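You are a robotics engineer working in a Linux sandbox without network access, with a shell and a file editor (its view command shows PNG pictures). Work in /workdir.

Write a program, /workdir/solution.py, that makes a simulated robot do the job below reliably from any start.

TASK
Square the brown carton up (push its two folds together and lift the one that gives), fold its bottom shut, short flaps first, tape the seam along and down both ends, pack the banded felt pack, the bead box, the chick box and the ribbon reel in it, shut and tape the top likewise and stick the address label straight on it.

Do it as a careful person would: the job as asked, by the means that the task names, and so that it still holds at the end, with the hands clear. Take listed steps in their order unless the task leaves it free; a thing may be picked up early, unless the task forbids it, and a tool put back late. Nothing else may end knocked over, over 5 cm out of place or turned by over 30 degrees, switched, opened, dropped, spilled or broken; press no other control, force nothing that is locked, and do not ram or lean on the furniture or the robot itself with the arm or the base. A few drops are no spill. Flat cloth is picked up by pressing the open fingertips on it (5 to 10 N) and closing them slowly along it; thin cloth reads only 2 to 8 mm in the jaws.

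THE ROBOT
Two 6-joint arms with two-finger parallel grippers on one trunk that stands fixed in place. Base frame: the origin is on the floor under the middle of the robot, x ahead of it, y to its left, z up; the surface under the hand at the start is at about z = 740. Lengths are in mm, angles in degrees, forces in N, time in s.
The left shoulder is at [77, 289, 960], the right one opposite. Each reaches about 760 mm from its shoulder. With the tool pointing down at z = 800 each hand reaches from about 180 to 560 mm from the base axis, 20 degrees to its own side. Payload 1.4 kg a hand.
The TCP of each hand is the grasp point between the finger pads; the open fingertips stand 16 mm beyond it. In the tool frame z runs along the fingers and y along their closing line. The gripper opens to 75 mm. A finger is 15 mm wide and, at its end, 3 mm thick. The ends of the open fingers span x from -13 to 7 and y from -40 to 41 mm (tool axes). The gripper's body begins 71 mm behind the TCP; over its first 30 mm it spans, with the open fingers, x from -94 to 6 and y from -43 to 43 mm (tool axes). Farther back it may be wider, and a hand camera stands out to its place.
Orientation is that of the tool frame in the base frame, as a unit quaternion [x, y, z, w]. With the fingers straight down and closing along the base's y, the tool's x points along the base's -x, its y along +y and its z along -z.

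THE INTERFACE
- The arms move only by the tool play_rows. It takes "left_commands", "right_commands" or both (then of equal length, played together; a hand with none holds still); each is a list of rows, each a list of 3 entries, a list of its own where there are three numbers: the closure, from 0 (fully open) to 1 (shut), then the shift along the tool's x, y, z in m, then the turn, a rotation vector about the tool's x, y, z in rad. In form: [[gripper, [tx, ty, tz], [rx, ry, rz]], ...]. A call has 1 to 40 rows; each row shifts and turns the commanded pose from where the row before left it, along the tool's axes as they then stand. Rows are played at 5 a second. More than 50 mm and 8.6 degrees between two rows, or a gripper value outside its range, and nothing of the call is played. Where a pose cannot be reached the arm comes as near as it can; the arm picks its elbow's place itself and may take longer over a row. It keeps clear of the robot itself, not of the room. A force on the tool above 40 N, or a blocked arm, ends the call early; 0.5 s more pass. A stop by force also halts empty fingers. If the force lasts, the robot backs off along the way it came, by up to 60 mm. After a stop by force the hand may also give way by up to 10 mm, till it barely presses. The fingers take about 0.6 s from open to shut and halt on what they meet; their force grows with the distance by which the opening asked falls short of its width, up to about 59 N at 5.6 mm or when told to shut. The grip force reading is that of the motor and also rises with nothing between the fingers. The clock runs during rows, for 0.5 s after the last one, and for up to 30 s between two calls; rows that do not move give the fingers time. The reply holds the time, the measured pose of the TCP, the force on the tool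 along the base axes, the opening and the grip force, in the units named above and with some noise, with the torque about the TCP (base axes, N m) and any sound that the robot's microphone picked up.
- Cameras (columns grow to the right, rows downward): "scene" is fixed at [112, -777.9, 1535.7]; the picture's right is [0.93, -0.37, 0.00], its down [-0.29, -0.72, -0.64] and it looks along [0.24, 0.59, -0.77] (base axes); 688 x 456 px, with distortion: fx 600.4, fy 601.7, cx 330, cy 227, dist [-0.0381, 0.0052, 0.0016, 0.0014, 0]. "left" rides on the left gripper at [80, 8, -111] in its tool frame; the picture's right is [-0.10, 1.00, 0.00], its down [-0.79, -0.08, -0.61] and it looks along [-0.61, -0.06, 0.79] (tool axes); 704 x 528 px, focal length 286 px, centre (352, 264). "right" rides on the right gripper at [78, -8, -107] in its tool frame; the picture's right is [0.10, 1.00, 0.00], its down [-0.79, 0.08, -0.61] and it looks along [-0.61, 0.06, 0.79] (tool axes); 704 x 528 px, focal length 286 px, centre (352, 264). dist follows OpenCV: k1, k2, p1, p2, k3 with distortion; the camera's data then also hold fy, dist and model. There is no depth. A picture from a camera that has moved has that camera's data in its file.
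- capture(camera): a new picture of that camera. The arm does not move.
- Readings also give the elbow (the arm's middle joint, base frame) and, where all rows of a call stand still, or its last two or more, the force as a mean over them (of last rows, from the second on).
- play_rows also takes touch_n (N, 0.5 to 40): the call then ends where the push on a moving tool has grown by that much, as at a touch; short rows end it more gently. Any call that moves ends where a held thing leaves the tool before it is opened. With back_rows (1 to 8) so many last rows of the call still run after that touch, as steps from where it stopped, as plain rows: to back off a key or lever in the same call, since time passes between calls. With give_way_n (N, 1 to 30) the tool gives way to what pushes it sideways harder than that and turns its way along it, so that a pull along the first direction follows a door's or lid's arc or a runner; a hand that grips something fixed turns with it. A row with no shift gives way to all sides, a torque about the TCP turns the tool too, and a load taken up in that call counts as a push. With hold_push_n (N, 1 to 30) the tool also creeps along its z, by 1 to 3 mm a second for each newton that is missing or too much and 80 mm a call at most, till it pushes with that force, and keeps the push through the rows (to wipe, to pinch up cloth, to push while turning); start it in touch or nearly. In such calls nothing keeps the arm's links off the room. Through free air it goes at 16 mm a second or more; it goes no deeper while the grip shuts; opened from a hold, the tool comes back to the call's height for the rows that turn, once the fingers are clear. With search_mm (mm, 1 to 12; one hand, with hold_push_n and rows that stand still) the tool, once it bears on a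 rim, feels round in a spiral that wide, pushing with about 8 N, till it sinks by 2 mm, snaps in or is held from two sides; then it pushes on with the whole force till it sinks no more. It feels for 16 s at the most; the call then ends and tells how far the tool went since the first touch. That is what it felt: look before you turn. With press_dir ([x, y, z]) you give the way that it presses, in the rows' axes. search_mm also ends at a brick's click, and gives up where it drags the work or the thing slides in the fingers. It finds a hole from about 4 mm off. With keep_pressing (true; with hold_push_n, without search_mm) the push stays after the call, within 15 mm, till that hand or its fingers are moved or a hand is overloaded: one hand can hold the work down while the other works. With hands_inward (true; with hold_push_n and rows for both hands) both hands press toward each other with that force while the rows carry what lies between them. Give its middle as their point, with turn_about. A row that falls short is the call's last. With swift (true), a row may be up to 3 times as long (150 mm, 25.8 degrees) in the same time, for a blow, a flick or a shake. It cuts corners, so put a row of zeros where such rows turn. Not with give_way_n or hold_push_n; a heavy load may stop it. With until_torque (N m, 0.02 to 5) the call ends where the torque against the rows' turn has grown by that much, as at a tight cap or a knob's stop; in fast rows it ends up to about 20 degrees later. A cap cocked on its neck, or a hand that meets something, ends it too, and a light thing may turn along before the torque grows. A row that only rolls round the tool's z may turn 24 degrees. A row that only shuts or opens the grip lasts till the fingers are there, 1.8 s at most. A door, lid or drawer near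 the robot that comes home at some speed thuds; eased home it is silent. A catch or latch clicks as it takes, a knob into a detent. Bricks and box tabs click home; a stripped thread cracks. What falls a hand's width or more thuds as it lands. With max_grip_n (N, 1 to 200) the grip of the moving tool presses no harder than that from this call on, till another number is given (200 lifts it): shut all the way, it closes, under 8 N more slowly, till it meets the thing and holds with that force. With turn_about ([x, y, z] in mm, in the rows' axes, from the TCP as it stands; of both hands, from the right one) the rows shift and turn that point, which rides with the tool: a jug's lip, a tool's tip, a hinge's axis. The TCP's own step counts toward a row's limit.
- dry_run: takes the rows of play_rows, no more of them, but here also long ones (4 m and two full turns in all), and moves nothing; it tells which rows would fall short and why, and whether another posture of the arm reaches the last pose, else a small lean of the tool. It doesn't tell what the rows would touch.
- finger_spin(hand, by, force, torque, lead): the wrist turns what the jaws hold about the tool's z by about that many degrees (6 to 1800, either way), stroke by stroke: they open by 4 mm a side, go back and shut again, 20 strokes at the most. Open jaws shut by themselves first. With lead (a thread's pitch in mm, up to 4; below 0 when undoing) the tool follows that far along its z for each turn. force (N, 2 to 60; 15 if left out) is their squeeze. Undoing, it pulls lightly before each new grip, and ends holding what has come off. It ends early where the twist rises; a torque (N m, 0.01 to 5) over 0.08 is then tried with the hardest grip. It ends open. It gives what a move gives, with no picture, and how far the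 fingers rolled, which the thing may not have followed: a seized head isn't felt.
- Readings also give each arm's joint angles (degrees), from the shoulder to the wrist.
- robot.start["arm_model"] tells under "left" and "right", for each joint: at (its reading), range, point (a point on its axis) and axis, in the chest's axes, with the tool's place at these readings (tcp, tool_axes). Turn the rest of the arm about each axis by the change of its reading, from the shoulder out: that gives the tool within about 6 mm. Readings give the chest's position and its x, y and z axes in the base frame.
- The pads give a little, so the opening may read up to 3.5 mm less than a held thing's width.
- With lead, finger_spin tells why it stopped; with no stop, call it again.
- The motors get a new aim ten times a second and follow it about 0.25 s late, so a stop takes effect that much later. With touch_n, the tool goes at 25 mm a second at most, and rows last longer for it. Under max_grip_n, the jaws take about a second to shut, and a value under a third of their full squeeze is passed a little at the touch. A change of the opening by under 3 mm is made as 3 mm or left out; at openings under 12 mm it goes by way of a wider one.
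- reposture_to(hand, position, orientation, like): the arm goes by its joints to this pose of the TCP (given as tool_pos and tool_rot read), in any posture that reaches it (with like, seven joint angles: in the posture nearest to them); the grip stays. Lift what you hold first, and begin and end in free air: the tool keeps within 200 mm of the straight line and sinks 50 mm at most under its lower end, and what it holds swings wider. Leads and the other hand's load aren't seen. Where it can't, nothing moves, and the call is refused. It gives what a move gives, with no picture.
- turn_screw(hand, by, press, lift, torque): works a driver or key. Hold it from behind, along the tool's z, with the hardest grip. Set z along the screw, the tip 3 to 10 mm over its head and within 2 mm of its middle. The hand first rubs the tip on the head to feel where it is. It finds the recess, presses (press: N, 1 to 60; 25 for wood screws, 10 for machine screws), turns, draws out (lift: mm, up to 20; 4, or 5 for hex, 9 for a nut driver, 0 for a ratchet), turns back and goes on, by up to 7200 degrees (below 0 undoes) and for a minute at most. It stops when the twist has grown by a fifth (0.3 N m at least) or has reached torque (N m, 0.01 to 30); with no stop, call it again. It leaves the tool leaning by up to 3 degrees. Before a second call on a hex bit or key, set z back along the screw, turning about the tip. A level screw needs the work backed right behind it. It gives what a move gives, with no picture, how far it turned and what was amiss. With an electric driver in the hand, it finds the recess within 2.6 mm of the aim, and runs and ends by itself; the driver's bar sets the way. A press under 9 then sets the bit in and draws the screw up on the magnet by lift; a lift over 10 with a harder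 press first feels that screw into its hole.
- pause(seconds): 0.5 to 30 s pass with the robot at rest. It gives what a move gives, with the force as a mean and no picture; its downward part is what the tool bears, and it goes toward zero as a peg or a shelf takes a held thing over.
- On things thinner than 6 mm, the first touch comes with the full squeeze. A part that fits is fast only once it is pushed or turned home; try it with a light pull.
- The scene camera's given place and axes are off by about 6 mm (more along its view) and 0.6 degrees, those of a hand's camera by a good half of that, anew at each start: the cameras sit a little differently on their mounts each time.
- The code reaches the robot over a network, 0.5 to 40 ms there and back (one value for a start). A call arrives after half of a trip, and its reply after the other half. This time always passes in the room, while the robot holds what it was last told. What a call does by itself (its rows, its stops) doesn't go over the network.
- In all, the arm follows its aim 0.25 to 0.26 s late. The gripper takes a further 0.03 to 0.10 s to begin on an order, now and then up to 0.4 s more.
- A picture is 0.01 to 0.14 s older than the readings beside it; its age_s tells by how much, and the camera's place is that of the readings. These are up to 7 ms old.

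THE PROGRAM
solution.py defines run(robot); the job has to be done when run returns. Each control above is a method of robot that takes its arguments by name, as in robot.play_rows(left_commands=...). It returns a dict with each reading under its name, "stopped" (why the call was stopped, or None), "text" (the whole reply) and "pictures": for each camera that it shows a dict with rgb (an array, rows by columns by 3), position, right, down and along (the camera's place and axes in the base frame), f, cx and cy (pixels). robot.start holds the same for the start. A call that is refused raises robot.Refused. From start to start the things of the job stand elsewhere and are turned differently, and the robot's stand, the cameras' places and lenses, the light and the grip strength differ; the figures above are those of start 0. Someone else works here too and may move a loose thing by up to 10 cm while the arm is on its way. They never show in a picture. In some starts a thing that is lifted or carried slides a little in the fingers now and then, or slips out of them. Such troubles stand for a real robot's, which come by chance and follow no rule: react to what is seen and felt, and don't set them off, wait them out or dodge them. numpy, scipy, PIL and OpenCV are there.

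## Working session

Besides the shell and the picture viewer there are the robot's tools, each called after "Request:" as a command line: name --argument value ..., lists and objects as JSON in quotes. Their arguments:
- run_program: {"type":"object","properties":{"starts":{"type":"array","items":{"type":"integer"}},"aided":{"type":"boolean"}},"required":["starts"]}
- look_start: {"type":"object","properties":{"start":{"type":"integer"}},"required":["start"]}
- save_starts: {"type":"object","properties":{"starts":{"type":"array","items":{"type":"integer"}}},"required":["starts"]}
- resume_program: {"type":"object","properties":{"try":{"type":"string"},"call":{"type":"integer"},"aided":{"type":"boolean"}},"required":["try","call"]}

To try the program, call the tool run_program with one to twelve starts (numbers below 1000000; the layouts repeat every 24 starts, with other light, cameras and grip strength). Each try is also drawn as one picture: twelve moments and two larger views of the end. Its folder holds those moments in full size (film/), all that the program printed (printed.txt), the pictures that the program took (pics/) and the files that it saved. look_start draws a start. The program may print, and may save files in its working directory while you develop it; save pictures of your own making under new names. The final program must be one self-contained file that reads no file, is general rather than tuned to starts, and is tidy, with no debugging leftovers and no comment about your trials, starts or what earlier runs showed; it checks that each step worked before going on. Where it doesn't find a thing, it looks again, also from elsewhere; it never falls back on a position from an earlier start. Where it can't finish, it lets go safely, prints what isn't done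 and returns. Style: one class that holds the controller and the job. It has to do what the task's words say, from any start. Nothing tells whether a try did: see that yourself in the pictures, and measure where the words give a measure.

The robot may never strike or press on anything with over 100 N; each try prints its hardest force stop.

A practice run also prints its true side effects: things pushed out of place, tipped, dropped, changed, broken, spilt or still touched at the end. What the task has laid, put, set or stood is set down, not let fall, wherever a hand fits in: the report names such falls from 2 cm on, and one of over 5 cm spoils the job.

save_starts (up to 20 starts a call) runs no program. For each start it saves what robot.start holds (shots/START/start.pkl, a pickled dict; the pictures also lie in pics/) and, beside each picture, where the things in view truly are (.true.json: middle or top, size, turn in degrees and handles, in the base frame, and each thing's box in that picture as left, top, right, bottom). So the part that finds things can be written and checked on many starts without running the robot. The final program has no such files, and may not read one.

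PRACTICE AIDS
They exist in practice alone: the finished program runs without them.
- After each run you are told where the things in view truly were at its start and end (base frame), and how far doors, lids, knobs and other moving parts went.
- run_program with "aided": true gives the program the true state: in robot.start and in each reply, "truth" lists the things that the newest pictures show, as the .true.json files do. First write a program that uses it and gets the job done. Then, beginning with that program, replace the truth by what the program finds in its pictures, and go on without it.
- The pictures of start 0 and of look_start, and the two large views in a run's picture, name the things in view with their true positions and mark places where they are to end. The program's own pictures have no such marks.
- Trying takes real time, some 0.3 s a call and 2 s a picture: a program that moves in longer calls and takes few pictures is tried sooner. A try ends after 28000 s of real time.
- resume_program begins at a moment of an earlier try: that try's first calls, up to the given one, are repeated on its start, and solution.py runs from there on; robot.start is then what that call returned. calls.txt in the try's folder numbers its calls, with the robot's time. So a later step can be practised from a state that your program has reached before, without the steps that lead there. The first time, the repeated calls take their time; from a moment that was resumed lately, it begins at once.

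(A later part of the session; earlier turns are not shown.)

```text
truly, at the start (base frame, mm): brown carton middle [300.0, -190.0, 742.0], turned -86.0 degrees; banded felt pack middle [349.0, 176.0, 753.0], turned -172.0 degrees; brown carton inside top [258.0, -193.0, 818.0], turned -86.0 degrees; bead box middle [233.0, 40.0, 754.0], turned -6.0 degrees; chick box middle [382.0, 21.0, 757.0], turned -13.0 degrees; ribbon reel middle [187.0, 201.0, 752.0], turned 100.0 degrees; address label middle [488.0, 105.0, 815.0], turned -90.0 degrees; brown carton left top flap middle [380.0, -149.0, 748.0], turned to 0.0 degrees (shut 90.0, open 0.0); brown carton left wall middle [297.0, -155.0, 748.0], turned to 2.0 degrees (shut 90.0, open 0.0); brown carton front top flap middle [386.0, -184.0, 742.0], turned to 0.0 degrees (shut 90.0, open 0.0); brown carton left bottom flap middle [215.0, -160.0, 748.0], turned to 0.0 degrees (shut 90.0, open 0.0); brown carton front bottom flap middle [214.0, -196.0, 742.0], turned to 0.0 degrees (shut 90.0, open 0.0); brown carton back top flap middle [396.0, -334.0, 751.0], turned to 0.0 degrees (shut 90.0, open 0.0); brown carton back wall middle [310.0, -340.0, 751.0], turned to 178.0 degrees (shut 90.0, open 0.0); brown carton right top flap middle [394.0, -369.0, 744.0], turned to -0.0 degrees (shut 90.0, open 0.0); brown carton right wall middle [312.0, -375.0, 744.0], turned to 2.0 degrees (shut 90.0, open 0.0)
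truly, at the end (base frame, mm): brown carton middle [386.0, -159.0, 790.0], turned 141.0 degrees; address label middle [417.0, -123.0, 840.0], turned -128.0 degrees; red tape gun middle [368.0, -575.0, 769.0], turned 6.0 degrees; brown carton front top flap middle [410.0, -130.0, 838.0], turned to 90.2 degrees (shut 90.0, open 0.0); brown carton left top flap middle [489.0, -145.0, 834.0], turned to 89.9 degrees (shut 90.0, open 0.0); brown carton left wall middle [519.0, -168.0, 790.0], turned to 87.5 degrees (shut 90.0, open 0.0); brown carton back top flap middle [454.0, -65.0, 838.0], turned to 90.0 degrees (shut 90.0, open 0.0); brown carton right top flap middle [376.0, -50.0, 833.0], turned to 91.4 degrees (shut 90.0, open 0.0); label feeder middle [514.0, 105.0, 777.0], turned -90.0 degrees
truly, parts that move: brown carton left top flap turns from 90 (shut) to 0 (open) degrees: 0 at the start, -13.4 to 146.5 on the way, 89.9 at the end; brown carton left wall turns from 90 (shut) to 0 (open) degrees: 2 at the start, 2 to 135 on the way, 87.5 at the end; brown carton front top flap turns from 90 (shut) to 0 (open) degrees: 0 at the start, -0.1 to 90.4 on the way, 90.2 at the end; brown carton left bottom flap turns from 90 (shut) to 0 (open) degrees: 0 at the start, -1 to 148.1 on the way, 89.7 at the end; brown carton front bottom flap turns from 90 (shut) to 0 (open) degrees: 0 at the start, -2.6 to 90.3 on the way, 89.9 at the end; brown carton back top flap turns from 90 (shut) to 0 (open) degrees: 0 at the start, 0 to 90.2 on the way, 90 at the end; brown carton back wall turns from 90 (shut) to 0 (open) degrees: 178 at the start, 45 to 178 on the way, 92.5 at the end; brown carton right top flap turns from 90 (shut) to 0 (open) degrees: -0 at the start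, -0.1 to 150.7 on the way, 91.4 at the end

start 49: the program ran to its end; ended at 1150 s after 602 calls; force stops 0; side effects: none; picture: runs/107_start49/film.png
truly, at the start (base frame, mm): brown carton middle [433.0, -105.0, 742.0], turned -90.0 degrees; banded felt pack middle [288.0, 242.0, 753.0], turned 80.0 degrees; brown carton inside top [391.0, -105.0, 818.0], turned -90.0 degrees; bead box middle [372.0, 131.0, 754.0], turned 160.0 degrees; chick box middle [629.0, 25.0, 757.0], turned 136.0 degrees; ribbon reel middle [415.0, 279.0, 752.0], turned 103.0 degrees; address label middle [588.0, 155.0, 815.0], turned -90.0 degrees; brown carton front bottom flap middle [347.0, -105.0, 742.0], turned to 0.0 degrees (shut 90.0, open 0.0); brown carton back bottom flap middle [347.0, -255.0, 751.0], turned to 0.0 degrees (shut 90.0, open 0.0); brown carton left bottom flap middle [351.0, -70.0, 748.0], turned to 0.0 degrees (shut 90.0, open 0.0); brown carton back wall middle [433.0, -255.0, 751.0], turned to 178.0 degrees (shut 90.0, open 0.0); brown carton left wall middle [433.0, -70.0, 748.0], turned to 2.0 degrees (shut 90.0, open 0.0); brown carton front top flap middle [519.0, -105.0, 742.0], turned to 0.0 degrees (shut 90.0, open 0.0); brown carton left top flap middle [515.0, -70.0, 748.0], turned to 0.0 degrees (shut 90.0, open 0.0); brown carton back top flap middle [519.0, -255.0, 751.0], turned to 0.0 degrees (shut 90.0, open 0.0); label feeder middle [614.0, 155.0, 777.0], turned -90.0 degrees
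truly, at the end (base frame, mm): brown carton middle [374.0, -154.0, 790.0], turned 137.0 degrees; address label middle [406.0, -119.0, 840.0], turned -134.0 degrees; red tape gun middle [481.0, -523.0, 769.0], turned 5.0 degrees; brown carton front top flap middle [400.0, -126.0, 838.0], turned to 90.3 degrees (shut 90.0, open 0.0); brown carton left top flap middle [480.0, -147.0, 834.0], turned to 90.0 degrees (shut 90.0, open 0.0); brown carton left wall middle [508.0, -173.0, 790.0], turned to 89.9 degrees (shut 90.0, open 0.0); brown carton back top flap middle [452.0, -69.0, 838.0], turned to 90.2 degrees (shut 90.0, open 0.0); brown carton right top flap middle [372.0, -47.0, 834.0], turned to 90.7 degrees (shut 90.0, open 0.0)
truly, parts that move: brown carton front bottom flap turns from 90 (shut) to 0 (open) degrees: 0 at the start, -2.1 to 90.3 on the way, 90 at the end; brown carton back bottom flap turns from 90 (shut) to 0 (open) degrees: 0 at the start, -18.1 to 90.4 on the way, 90 at the end; brown carton left bottom flap turns from 90 (shut) to 0 (open) degrees: 0 at the start, -0.3 to 151.6 on the way, 89.7 at the end; brown carton back wall turns from 90 (shut) to 0 (open) degrees: 178 at the start, 45 to 178 on the way, 90.1 at the end; brown carton left wall turns from 90 (shut) to 0 (open) degrees: 2 at the start, 2 to 135 on the way, 89.9 at the end; brown carton front top flap turns from 90 (shut) to 0 (open) degrees: 0 at the start, -0.1 to 90.4 on the way, 90.3 at the end; brown carton left top flap turns from 90 (shut) to 0 (open) degrees: 0 at the start, -14.4 to 147.5 on the way, 90 at the end; brown carton back top flap turns from 90 (shut) to 0 (open) degrees: 0 at the start, -0.4 to 90.4 on the way, 90.2 at the end

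start 50: the program ran to its end; ended at 1064 s after 557 calls; force stops 0; side effects: none; picture: runs/107_start50/film.png
truly, at the start (base frame, mm): brown carton middle [355.0, -129.0, 742.0], turned -76.0 degrees; banded felt pack middle [403.0, 106.0, 753.0], turned -8.0 degrees; brown carton inside top [314.0, -139.0, 818.0], turned -76.0 degrees; bead box middle [389.0, 236.0, 754.0], turned -91.0 degrees; chick box middle [563.0, -53.0, 757.0], turned -10.0 degrees; ribbon reel middle [288.0, 113.0, 752.0], turned 78.0 degrees; address label middle [555.0, 149.0, 815.0], turned -106.0 degrees; brown carton left wall middle [347.0, -95.0, 748.0], turned to 2.0 degrees (shut 90.0, open 0.0); brown carton front bottom flap middle [271.0, -150.0, 742.0], turned to 0.0 degrees (shut 90.0, open 0.0); brown carton left bottom flap middle [267.0, -115.0, 748.0], turned to 0.0 degrees (shut 90.0, open 0.0); brown carton left top flap middle [427.0, -76.0, 748.0], turned to 0.0 degrees (shut 90.0, open 0.0); brown carton front top flap middle [439.0, -109.0, 742.0], turned to 0.0 degrees (shut 90.0, open 0.0); brown carton back wall middle [391.0, -275.0, 751.0], turned to 178.0 degrees (shut 90.0, open 0.0); brown carton back bottom flap middle [307.0, -296.0, 751.0], turned to 0.0 degrees (shut 90.0, open 0.0); brown carton back top flap middle [475.0, -254.0, 751.0], turned to 0.0 degrees (shut 90.0, open 0.0); brown carton right wall middle [399.0, -309.0, 744.0], turned to 2.0 degrees (shut 90.0, open 0.0)
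truly, at the end (base frame, mm): brown carton middle [388.0, -168.0, 790.0], turned 140.0 degrees; address label middle [419.0, -131.0, 840.0], turned -130.0 degrees; red tape gun middle [475.0, -532.0, 769.0], turned 29.0 degrees; brown carton front top flap middle [413.0, -139.0, 838.0], turned to 90.2 degrees (shut 90.0, open 0.0); brown carton left top flap middle [491.0, -156.0, 834.0], turned to 89.9 degrees (shut 90.0, open 0.0); brown carton left wall middle [521.0, -180.0, 790.0], turned to 87.5 degrees (shut 90.0, open 0.0); brown carton back top flap middle [458.0, -76.0, 838.0], turned to 90.1 degrees (shut 90.0, open 0.0); brown carton right top flap middle [380.0, -59.0, 834.0], turned to 90.9 degrees (shut 90.0, open 0.0)
truly, parts that move: brown carton left wall turns from 90 (shut) to 0 (open) degrees: 2 at the start, 2 to 135 on the way, 87.5 at the end; brown carton front bottom flap turns from 90 (shut) to 0 (open) degrees: 0 at the start, -2.3 to 90.3 on the way, 90 at the end; brown carton left bottom flap turns from 90 (shut) to 0 (open) degrees: 0 at the start, 0 to 146 on the way, 89.7 at the end; brown carton left top flap turns from 90 (shut) to 0 (open) degrees: 0 at the start, -15.1 to 146 on the way, 89.9 at the end; brown carton front top flap turns from 90 (shut) to 0 (open) degrees: 0 at the start, 0 to 90.4 on the way, 90.2 at the end; brown carton back wall turns from 90 (shut) to 0 (open) degrees: 178 at the start, 45 to 178 on the way, 92.5 at the end; brown carton back bottom flap turns from 90 (shut) to 0 (open) degrees: 0 at the start, -19.8 to 90.3 on the way, 90 at the end; brown carton back top flap turns from 90 (shut) to 0 (open) degrees: 0 at the start, -1.5 to 90.3 on the way, 90.1 at the end

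start 52: the program ran to its end; ended at 1570 s after 834 calls; force stops 0; side effects: none; picture: runs/107_start52/film.png
truly, at the start (base frame, mm): brown carton middle [422.0, -153.0, 742.0], turned -99.0 degrees; banded felt pack middle [489.0, 286.0, 753.0], turned -27.0 degrees; brown carton inside top [380.0, -147.0, 818.0], turned -99.0 degrees; bead box middle [314.0, 62.0, 754.0], turned 156.0 degrees; chick box middle [478.0, 135.0, 757.0], turned -107.0 degrees; ribbon reel middle [326.0, 317.0, 752.0], turned -111.0 degrees; address label middle [611.0, 87.0, 815.0], turned -117.0 degrees; brown carton front bottom flap middle [337.0, -140.0, 742.0], turned to 0.0 degrees (shut 90.0, open 0.0); brown carton left bottom flap middle [346.0, -106.0, 748.0], turned to 0.0 degrees (shut 90.0, open 0.0); brown carton left wall middle [427.0, -119.0, 748.0], turned to 2.0 degrees (shut 90.0, open 0.0); brown carton back bottom flap middle [313.0, -288.0, 751.0], turned to 0.0 degrees (shut 90.0, open 0.0); brown carton back wall middle [398.0, -301.0, 751.0], turned to 178.0 degrees (shut 90.0, open 0.0); brown carton right bottom flap middle [311.0, -323.0, 744.0], turned to -0.0 degrees (shut 90.0, open 0.0); brown carton right wall middle [392.0, -336.0, 744.0], turned to 2.0 degrees (shut 90.0, open 0.0); brown carton left top flap middle [509.0, -132.0, 748.0], turned to 0.0 degrees (shut 90.0, open 0.0); brown carton front top flap middle [507.0, -167.0, 742.0], turned to 0.0 degrees (shut 90.0, open 0.0)
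truly, at the end (base frame, mm): brown carton middle [382.0, -172.0, 790.0], turned 144.0 degrees; address label middle [417.0, -139.0, 840.0], turned -126.0 degrees; brown carton front top flap middle [405.0, -141.0, 838.0], turned to 90.3 degrees (shut 90.0, open 0.0); brown carton left top flap middle [489.0, -153.0, 834.0], turned to 90.0 degrees (shut 90.0, open 0.0); red tape gun middle [539.0, -554.0, 769.0], turned 18.0 degrees; brown carton left wall middle [519.0, -176.0, 790.0], turned to 91.0 degrees (shut 90.0, open 0.0); brown carton right top flap middle [369.0, -68.0, 833.0], turned to 91.5 degrees (shut 90.0, open 0.0); brown carton back top flap middle [452.0, -80.0, 838.0], turned to 90.1 degrees (shut 90.0, open 0.0); brown carton right wall middle [338.0, -45.0, 790.0], turned to 91.0 degrees (shut 90.0, open 0.0)
truly, parts that move: brown carton front bottom flap turns from 90 (shut) to 0 (open) degrees: 0 at the start, -1.4 to 90.3 on the way, 90 at the end; brown carton left bottom flap turns from 90 (shut) to 0 (open) degrees: 0 at the start, -0.7 to 146.5 on the way, 89.7 at the end; brown carton left wall turns from 90 (shut) to 0 (open) degrees: 2 at the start, 2 to 135 on the way, 91 at the end; brown carton back bottom flap turns from 90 (shut) to 0 (open) degrees: 0 at the start, -18.8 to 90.3 on the way, 90 at the end; brown carton back wall turns from 90 (shut) to 0 (open) degrees: 178 at the start, 45 to 178 on the way, 89 at the end; brown carton right bottom flap turns from 90 (shut) to 0 (open) degrees: -0 at the start, -0 to 150.8 on the way, 89.7 at the end; brown carton right wall turns from 90 (shut) to 0 (open) degrees: 2 at the start, 2 to 135 on the way, 91 at the end; brown carton left top flap turns from 90 (shut) to 0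 (open) degrees: 0 at the start, -10.7 to 148.3 on the way, 90 at the end

start 53: the program ran to its end; ended at 1039 s after 531 calls; force stops 0; side effects: none; picture: runs/107_start53/film.png
truly, at the start (base frame, mm): brown carton middle [468.0, -168.0, 742.0], turned -33.0 degrees; banded felt pack middle [499.0, 71.0, 753.0], turned 109.0 degrees; brown carton inside top [445.0, -203.0, 818.0], turned -33.0 degrees; bead box middle [498.0, 181.0, 754.0], turned -4.0 degrees; chick box middle [647.0, -26.0, 757.0], turned 117.0 degrees; ribbon reel middle [402.0, 99.0, 752.0], turned 102.0 degrees; address label middle [651.0, 221.0, 815.0], turned -90.0 degrees; brown carton left bottom flap middle [394.0, -218.0, 748.0], turned to 0.0 degrees (shut 90.0, open 0.0); brown carton left wall middle [438.0, -149.0, 748.0], turned to 2.0 degrees (shut 90.0, open 0.0); brown carton front bottom flap middle [421.0, -240.0, 742.0], turned to 0.0 degrees (shut 90.0, open 0.0); brown carton left top flap middle [483.0, -79.0, 748.0], turned to 0.0 degrees (shut 90.0, open 0.0); brown carton front top flap middle [514.0, -95.0, 742.0], turned to 0.0 degrees (shut 90.0, open 0.0); brown carton back bottom flap middle [548.0, -321.0, 751.0], turned to 0.0 degrees (shut 90.0, open 0.0); brown carton back wall middle [594.0, -248.0, 751.0], turned to 178.0 degrees (shut 90.0, open 0.0); brown carton back top flap middle [641.0, -176.0, 751.0], turned to 0.0 degrees (shut 90.0, open 0.0)
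truly, at the end (base frame, mm): brown carton middle [391.0, -166.0, 790.0], turned 139.0 degrees; address label middle [423.0, -127.0, 840.0], turned -131.0 degrees; brown carton front top flap middle [416.0, -137.0, 838.0], turned to 90.3 degrees (shut 90.0, open 0.0); brown carton left top flap middle [495.0, -155.0, 833.0], turned to 91.2 degrees (shut 90.0, open 0.0); red tape gun middle [533.0, -499.0, 769.0], turned -17.0 degrees; brown carton left wall middle [524.0, -180.0, 790.0], turned to 88.5 degrees (shut 90.0, open 0.0); brown carton back top flap middle [464.0, -76.0, 838.0], turned to 90.0 degrees (shut 90.0, open 0.0); brown carton right top flap middle [385.0, -57.0, 833.0], turned to 92.3 degrees (shut 90.0, open 0.0)
truly, parts that move: brown carton left bottom flap turns from 90 (shut) to 0 (open) degrees: 0 at the start, 0 to 147.6 on the way, 89.7 at the end; brown carton left wall turns from 90 (shut) to 0 (open) degrees: 2 at the start, 2 to 135 on the way, 88.5 at the end; brown carton front bottom flap turns from 90 (shut) to 0 (open) degrees: 0 at the start, -3.2 to 90.3 on the way, 89.9 at the end; brown carton left top flap turns from 90 (shut) to 0 (open) degrees: 0 at the start, -13.8 to 150.3 on the way, 91.2 at the end; brown carton front top flap turns from 90 (shut) to 0 (open) degrees: 0 at the start, -1.1 to 90.4 on the way, 90.3 at the end; brown carton back bottom flap turns from 90 (shut) to 0 (open) degrees: 0 at the start, -18.3 to 90.2 on the way, 89.9 at the end; brown carton back wall turns from 90 (shut) to 0 (open) degrees: 178 at the start, 45 to 178 on the way, 91.5 at the end; brown carton back top flap turns from 90 (shut) to 0 (open) degrees: 0 at the start, 0 to 90.2 on the way, 90 at the end

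start 54: the program ran to its end; ended at 1123 s after 579 calls; force stops 0; side effects: none; picture: runs/107_start54/film.png
truly, at the start (base frame, mm): brown carton middle [526.0, -149.0, 742.0], turned -84.0 degrees; banded felt pack middle [492.0, 219.0, 753.0], turned -100.0 degrees; brown carton inside top [484.0, -154.0, 818.0], turned -84.0 degrees; bead box middle [328.0, 162.0, 754.0], turned 57.0 degrees; chick box middle [436.0, 37.0, 757.0], turned -113.0 degrees; ribbon reel middle [327.0, 1.0, 752.0], turned -147.0 degrees; address label middle [613.0, 117.0, 815.0], turned -108.0 degrees; brown carton left bottom flap middle [440.0, -123.0, 748.0], turned to 0.0 degrees (shut 90.0, open 0.0); brown carton front bottom flap middle [440.0, -159.0, 742.0], turned to 0.0 degrees (shut 90.0, open 0.0); brown carton back bottom flap middle [456.0, -308.0, 751.0], turned to 0.0 degrees (shut 90.0, open 0.0); brown carton left wall middle [522.0, -114.0, 748.0], turned to 2.0 degrees (shut 90.0, open 0.0); brown carton right bottom flap middle [464.0, -342.0, 744.0], turned to -0.0 degrees (shut 90.0, open 0.0); brown carton back wall middle [542.0, -298.0, 751.0], turned to 178.0 degrees (shut 90.0, open 0.0); label feeder middle [638.0, 109.0, 777.0], turned -108.0 degrees; brown carton right wall middle [546.0, -333.0, 744.0], turned to 2.0 degrees (shut 90.0, open 0.0); brown carton left top flap middle [604.0, -105.0, 748.0], turned to 0.0 degrees (shut 90.0, open 0.0)
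truly, at the end (base frame, mm): brown carton middle [397.0, -171.0, 790.0], turned 140.0 degrees; address label middle [431.0, -132.0, 840.0], turned -130.0 degrees; brown carton front top flap middle [422.0, -142.0, 838.0], turned to 90.2 degrees (shut 90.0, open 0.0); brown carton left top flap middle [500.0, -159.0, 834.0], turned to 89.9 degrees (shut 90.0, open 0.0); brown carton left wall middle [530.0, -182.0, 790.0], turned to 87.5 degrees (shut 90.0, open 0.0); red tape gun middle [541.0, -550.0, 769.0], turned -7.0 degrees; brown carton back top flap middle [467.0, -79.0, 838.0], turned to 90.1 degrees (shut 90.0, open 0.0); brown carton right top flap middle [389.0, -62.0, 833.0], turned to 92.3 degrees (shut 90.0, open 0.0); brown carton right wall middle [359.0, -38.0, 790.0], turned to 87.5 degrees (shut 90.0, open 0.0)
truly, parts that move: brown carton left bottom flap turns from 90 (shut) to 0 (open) degrees: 0 at the start, 0 to 147.4 on the way, 89.7 at the end; brown carton front bottom flap turns from 90 (shut) to 0 (open) degrees: 0 at the start, -1.6 to 90.3 on the way, 89.9 at the end; brown carton back bottom flap turns from 90 (shut) to 0 (open) degrees: 0 at the start, -19.5 to 90.3 on the way, 89.9 at the end; brown carton left wall turns from 90 (shut) to 0 (open) degrees: 2 at the start, 2 to 135 on the way, 87.5 at the end; brown carton right bottom flap turns from 90 (shut) to 0 (open) degrees: -0 at the start, -0 to 150 on the way, 89.7 at the end; brown carton back wall turns from 90 (shut) to 0 (open) degrees: 178 at the start, 45 to 178 on the way, 92.5 at the end; brown carton right wall turns from 90 (shut) to 0 (open) degrees: 2 at the start, 2 to 135 on the way, 87.5 at the end; brown carton left top flap turns from 90 (shut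) to 0 (open) degrees: 0 at the start, -13.5 to 147.4 on the way, 89.9 at the end
```

```bash
cd /workdir
./rs.sh 107 9 | grep -v survey | cut -c1-170
```

```text
--- start15: 323 610.2 == step 10 pack the felt pack cpu 3
pack the bead box: the bead box can't be found as it should be.
374 696.2 inside bead box False
pack the bead box: the bead box can't be found as it should be.
425 781.5 inside bead box False
pack the bead box: the bead box can't be found as it should be.
476 867.4 inside bead box False
pack the bead box: the bead box can't be found as it should be.
527 955.3 inside bead box False
--- start16: 144 306.9 == step 5 crease the bottom's short flap
FAIL Trouble("5 attempts to fold the bottom's long flaps have failed") [('achieve', 2196)]
--- start19: 554 1057.3 == step 21 take the hands away cpu 0
553 1054.1 label true [2 -29 50] yaw -90 [840.0, 840.0] True
--- start20: 558 1075.7 == step 21 take the hands away cpu 0
move the bead box out of the way: the fingers missed the bead box.
557 1072.3 label true [4 -26 50] yaw -90 [840.0, 841.0] True
--- start21: 539 1035.0 == step 21 take the hands away cpu 0
  !! 130 stopped in row 1 (right hand): the held thing left the tool
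  !! 131 stopped in row 1 (left hand): the held thing left the tool
538 1031.9 label true [5 -23 50] yaw -89 [840.0, 840.0] True
--- start22: 181 371.5 == step 6 fold the bottom's long flaps c
  !! 198 stopped in row 15 (right hand): the held thing left the tool
tape the bottom: the gun has slipped out of the fingers.
      5 turn the tape gun to the hand: the hands find no way to the gun.
take the tape gun: 5 attempts to turn the tape gun to the hand have failed.
      5 turn the tape gun to the hand: the hands find no way to the gun.
take the tape gun: 5 attempts to turn the tape gun to the hand have failed.
      5 turn the tape gun to the hand: the hands find no way to the gun.
take the tape gun: 5 attempts to turn the tape gun to the hand have failed.
--- start48: 588 1107.5 == step 21 take the hands away cpu 0
pack the felt pack: the fingers missed the felt pack.
274 541.7 inside felt pack False
587 1104.5 label true [4 -29 50] yaw -89 [840.0, 841.0] True
--- start49: 602 1150.0 == step 21 take the hands away cpu 0
tape the bottom: the tape broke on the seam.
601 1146.9 label true [0 -30 50] yaw -91 [840.0, 841.0] True
--- start50: 557 1064.3 == step 21 take the hands away cpu 0
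556 1061.1 label true [3 -29 50] yaw -90 [840.0, 841.0] True
--- start52: 834 1570.4 == step 21 take the hands away cpu 0
tape the bottom: the tape broke on the seam.
tape the bottom: the tape didn't take on the end wall.
  !! 311 stopped in row 33 (right hand): the held thing left the tool
tape the bottom: the gun has slipped out of the fingers.
tape the bottom: the tape broke on the seam.
  !! 716 stopped in row 8 (right hand): the arm was blocked
tape the top: the tape gun was stopped.
  !! 717  {'stops so far': 1}
--- start53: 531 1038.6 == step 21 take the hands away cpu 0
530 1035.4 label true [1 -27 50] yaw -90 [840.0, 841.0] True
--- start54: 579 1122.5 == step 21 take the hands away cpu 0
578 1119.3 label true [4 -25 50] yaw -90 [840.0, 841.0] True
```

```bash
cd /workdir; cat > /tmp/a.py <<'E'
import sys,re; sys.path.insert(0,'/workdir')
from per import *
I=[]
for k in (15,20,22,48,53,54):
    d='/workdir/runs/107_start%d'%k; g=Dev(None,None,at=(107,39,k)) if os.path.exists(d+'/state/39.pk') else Dev(None,None,at=(107,40,k))
    V=[]
    for f in sorted(glob.glob(d+'/v*.pkl'))[:18]:
        if int(os.path.basename(f)[1:4])>38: break
        D=pickle.load(open(f,'rb')); V.append(View(D['hand'],D['q'],D['pic'],g.white[D['hand']]))
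    im=0;w=0
    for v in V:
        px=v.pixels(MAP,g.error[v.hand]); c=v.sample(v.rgb,px); s=unit(v.camera(g.error[v.hand])[0]-MAP)[...,2]**6*np.isfinite(c[...,0])*np.nan_to_num(v.sample(1-v.hidden(),px)+.01); im=im+np.nan_to_num(c)*s[...,None]; w=w+s
    im=im/(w[...,None]+1e-6); im=np.uint8(np.clip(im/np.percentile(im,98)*255,0,255))[...,::-1].copy(); im=cv2.resize(im,None,fx=1.7,fy=1.7)
    cs=cv2.findContours(np.uint8(cv2.resize(np.float32(g.inland),None,fx=1.7,fy=1.7)>14),cv2.RETR_LIST,cv2.CHAIN_APPROX_NONE)[0]; cv2.drawContours(im,cs,-1,(0,0,255),1)
    im=np.ascontiguousarray(im[::-1,::-1]); cv2.putText(im,str(k),(5,20),0,.6,(0,255,255),2); I.append(im)
sheet(I,3)
E
python3 /tmp/a.py 2>&1 | tail -3
```

```text
(no output)
```

View /workdir/v/o.png

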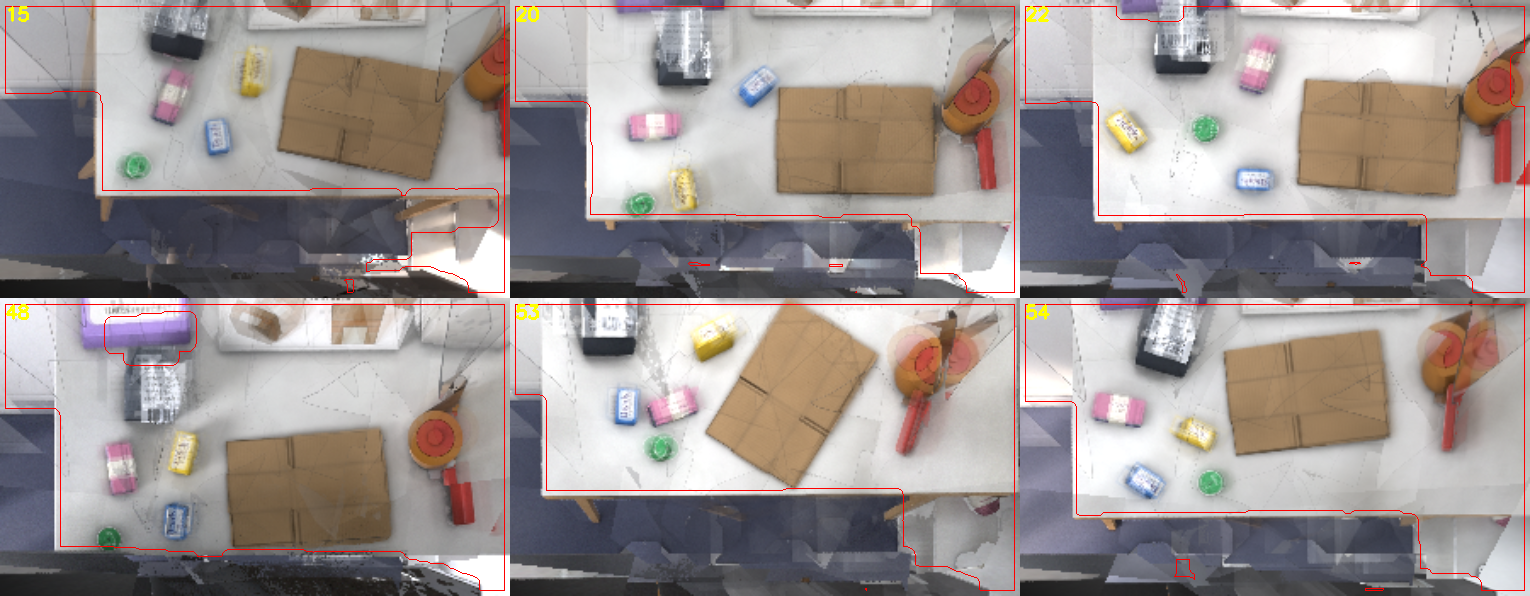

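```bash
cd /workdir; cat > /tmp/e.py <<'E'
import sys; sys.path.insert(0,'/workdir')
from ed import *
cut(35,'        bare = self.from_above','        return {name: self.match','''        bare = self.from_above(views, [np.uint8((view.saturation < 0.12) & (view.value > 0.55)) for view in views], 0) > 0.6
        covered = block_gaps(MAP, [footprint(block) for name, place in self.places.items() for block in bulk(name, place).values()]) < 0
        self.corner = table_corner(cv2.morphologyEx(np.uint8(bare | covered), cv2.MORPH_CLOSE, np.ones((15, 15))))
''')
cut(38,'        """How far a level block stays','    def gap(','''        """How far a level block stays from the table's near and left edges; beyond them, zero."""
        return max(((spots(block)[:, :2] - self.corner) * vec(1, -1)).min(), 0)

''')
sub(30,'self.inland','self.corner')
sub(28,'def rigid_model(','''def table_corner(top):
    """The table's near left corner in a map of its top; walls look like it, so its edges are taken where the floor shows."""
    near = 100 - int(np.median(np.cumprod(top[100::-1, 110:200], 0).sum(0))) + 1
    left = 160 + int(np.median(np.cumprod(top[near + 8:near + 35, 160:], 1).sum(1))) - 1
    return MAP[near, left, :2]


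def rigid_model(''')
sub('dev.py',"E,R,s.inland=truth_places(s.k); s.calibration","E,R,inl=truth_places(s.k); s.corner=table_corner(inl>0); s.calibration","            if 'holding' in s.__dict__","            if s.__dict__.get('inland') is not None: s.corner=table_corner(s.inland>0)\n            if 'holding' in s.__dict__")
E
python3 /tmp/e.py; cat > /tmp/a.py <<'E'
import sys,re; sys.path.insert(0,'/workdir')
from x3 import *
import dev
print([f0(table_corner(dev.truth_places(k)[2]>0)) for k in range(24)])
E
python3 /tmp/a.py; sed -n '/step 3 /,$p' runs/107_start16/log.txt | grep BOX | cut -c1-150 | head -9;  python3 tq.py 107 16 149 159 | sed -E 's/ z\[[^]]*\]//g'
```

```text
['[148 328]', '[264 384]', '[212 340]', '[148 284]', '[256 388]', '[304 380]', '[248 336]', '[256 328]', '[192 336]', '[196 384]', '[144 236]', '[296 340]', '[160 232]', '[200 388]', '[296 240]', '[304 232]', '[304 280]', '[260 332]', '[144 332]', '[304 456]', '[252 276]', '[200 332]', '[240 284]', '[264 288]']
129 262.9 BOX [420 -127 864] az140  bbf:-3 btf:1 fbf:-2 lbf:56 rbf:45 rw:87
144 306.9 BOX [416 -131 864] az137  bbf:-3 fbf:-1 lbf:89 rbf:90 rw:92
162 345.8 BOX [356 -189 864] az137  bbf:3 fbf:32 lbf:89 rbf:89 rw:88
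174 365.6 BOX [401 -143 864] az144  bbf:2 btf:2 fbf:32 lbf:89 rbf:89 rw:88
192 402.5 BOX [355 -213 864] az142  bbf:3 fbf:37 ftf:1 lbf:89 rbf:89 rw:87
204 429.2 BOX [414 -129 864] az141  bbf:4 fbf:37 lbf:89 rbf:89 rw:87
222 468.5 BOX [369 -202 864] az143  bbf:3 btf:-1 fbf:42 lbf:89 rbf:89 rw:88
234 493.7 BOX [416 -130 864] az142  bbf:3 fbf:42 lbf:89 rbf:89 rw:87
252 532.2 BOX [385 -169 864] az141  bbf:4 fbf:52 ftf:2 lbf:90 rbf:90 rw:87
149 316 l [0 81 102] F[1 -2 -1] m24 r [-0 -79 104] F[-0 1 -1] m18  
150 317 l [-1 73 98] F[0 -4 -1] m26 r [-0 -74 103] F[-0 4 -2] m17  
151 318 l [-1 68 97] F[1 -5 -2] m29 r [-0 -67 102] F[-0 5 -4] m16  
152 319 l [1 67 92] F[0 -6 -2] m31 r [-1 -61 99] F[-1 6 -5] m15  
153 320 l [2 57 91] F[0 -7 -3] m33 r [-2 -53 88] F[-1 6 -4] m14  
154 321 l [3 50 85] F[-0 -8 -3] m35 r [-3 -50 78] F[-0 6 -3] m13  
155 322 l [-10 7 72] F[-2 -2 -1] m37 r [2 -22 75] F[-0 3 -1] m12  
156 323 l [-12 13 60] F[1 -0 -1] m38 r [1 -18 65] F[-0 1 -1] m12  
157 324 l [-1 28 47] F[-0 0 -0] m41 r [-1 -28 53] F[-0 0 -2] m12  
158 340 l [-1 30 46] F[0 0 -0] m41 r [-1 -28 53] F[-0 0 -2] m12  
159 342 l [3 72 123] F[-0 -0 -0] m21 r [2 -70 120] F[-0 0 -0] m18  
```

```bash
cd /workdir; sed -n '/step 6 /,$p' runs/107_start22/log.txt | cut -c1-150 | head -12; python3 slips.py 107 | grep -A7 -E "start(22|52)" | cut -c1-150; cat > /tmp/a.py <<'E'
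import sys,re; sys.path.insert(0,'/workdir')
from x3 import *
for c in range(192,200):
    try: st=load_state(107,c,22)
    except Exception: continue
    g=Dev(None,None,at=1); g.__dict__.update(st); print(c,'%.1f'%g.reading['t'],f0(g.pose('right')[0]),f1(g.pose('right')[1][:,2]),g.reading['right_grip_width'],g.reading['right_grip_force'],g.reading.get('heard'))
g=Dev(None,None,at=(107,230,22)); print(g.T['red tape gun'], f0(g.places['gun']), f0(g.gun_home), g.corner)
E
python3 /tmp/a.py
```

```text
181 371.5 == step 6 fold the bottom's long flaps cpu 3
184 380.2    fit gun 1 x1 0.97 [595 -649 23] d [-2 0 0]
191 386.7 gun iou 0.988 area 45289 45117 shift [-0.3 -0.5] true [-3 -6 -2]
193 391.4    fit carton 1 x1 0.92 [428 -97 -0 -0 90 90 44 41 -0 -1 1 -1] d [-0 0 -0]
  !! 198 stopped in row 15 (right hand): the held thing left the tool; the commanded pose is now the measured one {}
Trouble while trying to tape the bottom: the gun has slipped out of the fingers.
228 454.8    fit gun 13 x1 -0.00 [595 -649 23] d [0 0 0]
228 454.8    fit gun 13 x1 0.87 [684 -334 106] d [-4 2 6]
231 462.0    fit carton 2 x1 0.85 [438 -101 -0 -0 90 90 90 90 -1 -2 1 -1] d [9 -4 -0]
231 462.0    fit carton 2 x11 0.85 [439 -101 -0 1 90 90 90 90 -0 -2 -4 -1] d [10 -4 -0]
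231 462.0    fit carton 2 x1 0.95 [435 -100 -1 -3 90 90 55 55 -0 -1 1 -2] d [6 -3 -1]
231 462.0 BOX [443 -109 864] az140  bbf:52 fbf:52 ftf:1 lbf:89 rbf:87 rw:90
ns/107_start22 
  r 57 felt 41.9/8 
  l 72 bead 44.2/17 
  l 86 ribbon 52.9/16 
  l 126 flap 2.7/54 
  r 189 gun 21.9/54
ns/107_start48 
  l 58 chick 39.1/17 
--
ns/107_start52 
  l 83 flap 2.5/54 
  r 147 gun 21.8/54 
  r 218 gun 21.8/54 
  r 256 gun 21.8/54 
  r 338 gun 21.8/54 
  r 409 gun 21.8/54 
  r 482 flap 2.5/54 
192 391.4 [410 -686 823] [0.2 0.1 -1.0] 21.9 53.8 None
193 391.4 [410 -686 823] [0.2 0.1 -1.0] 21.9 53.8 None
194 392.9 [409 -687 827] [0.2 0.1 -1.0] 21.9 53.8 None
195 395.2 [409 -687 827] [0.2 0.1 -1.0] 21.9 53.9 None
196 396.9 [409 -687 827] [0.2 0.1 -1.0] 21.9 54.0 None
197 398.7 [409 -687 827] [0.2 0.1 -1.0] 21.9 54.5 None
199 406.7 [586 -478 935] [0.7 0.2 -0.7] 0.0 29.3 None
{'name': 'red tape gun', 'centre': [679.0, -489.0, 769.0], 'size': [307.0, 125.0, 58.0], 'yaw': 106.0, 'tilt': 0, 'foot_top_z': [740.0, 798.0], 'handles': [[721.0, -574.0, 769.0]]} [684 -334 106] [616 -696 -1] [244. 284.]
```

```bash
cd /workdir && ls && wc -l src/*.py
```

```text
__pycache__
c0.txt
c1.txt
cal1.py
cal2.py
cal3.py
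cal4.py
core.py
dev.py
drift.py
drv_all.py
ed.py
exp.py
fake.py
fk.sh
fr.py
geo.py
kin.py
last.sh
lay.py
lg.sh
lib.py
maps.py
ortho.py
per.py
pics
rs.sh
runs
s_tape.py
sh.py
shots
slips.py
solution.py
src
st
start0
sv.py
tile.py
tp.py
tq.py
v
vw.py
x.py
x2.py
x3.py
x4.py
   199 src/10_geometry.py
   129 src/20_carton.py
    37 src/25_gun.py
    32 src/27_goods.py
   229 src/28_sight.py
   372 src/30_control.py
   264 src/35_look.py
   106 src/38_room.py
    63 src/40_square.py
   138 src/50_turn.py
    67 src/60_fold.py
   264 src/70_tape.py
   151 src/80_pack.py
    93 src/85_label.py
   103 src/90_job.py
  2247 total
```

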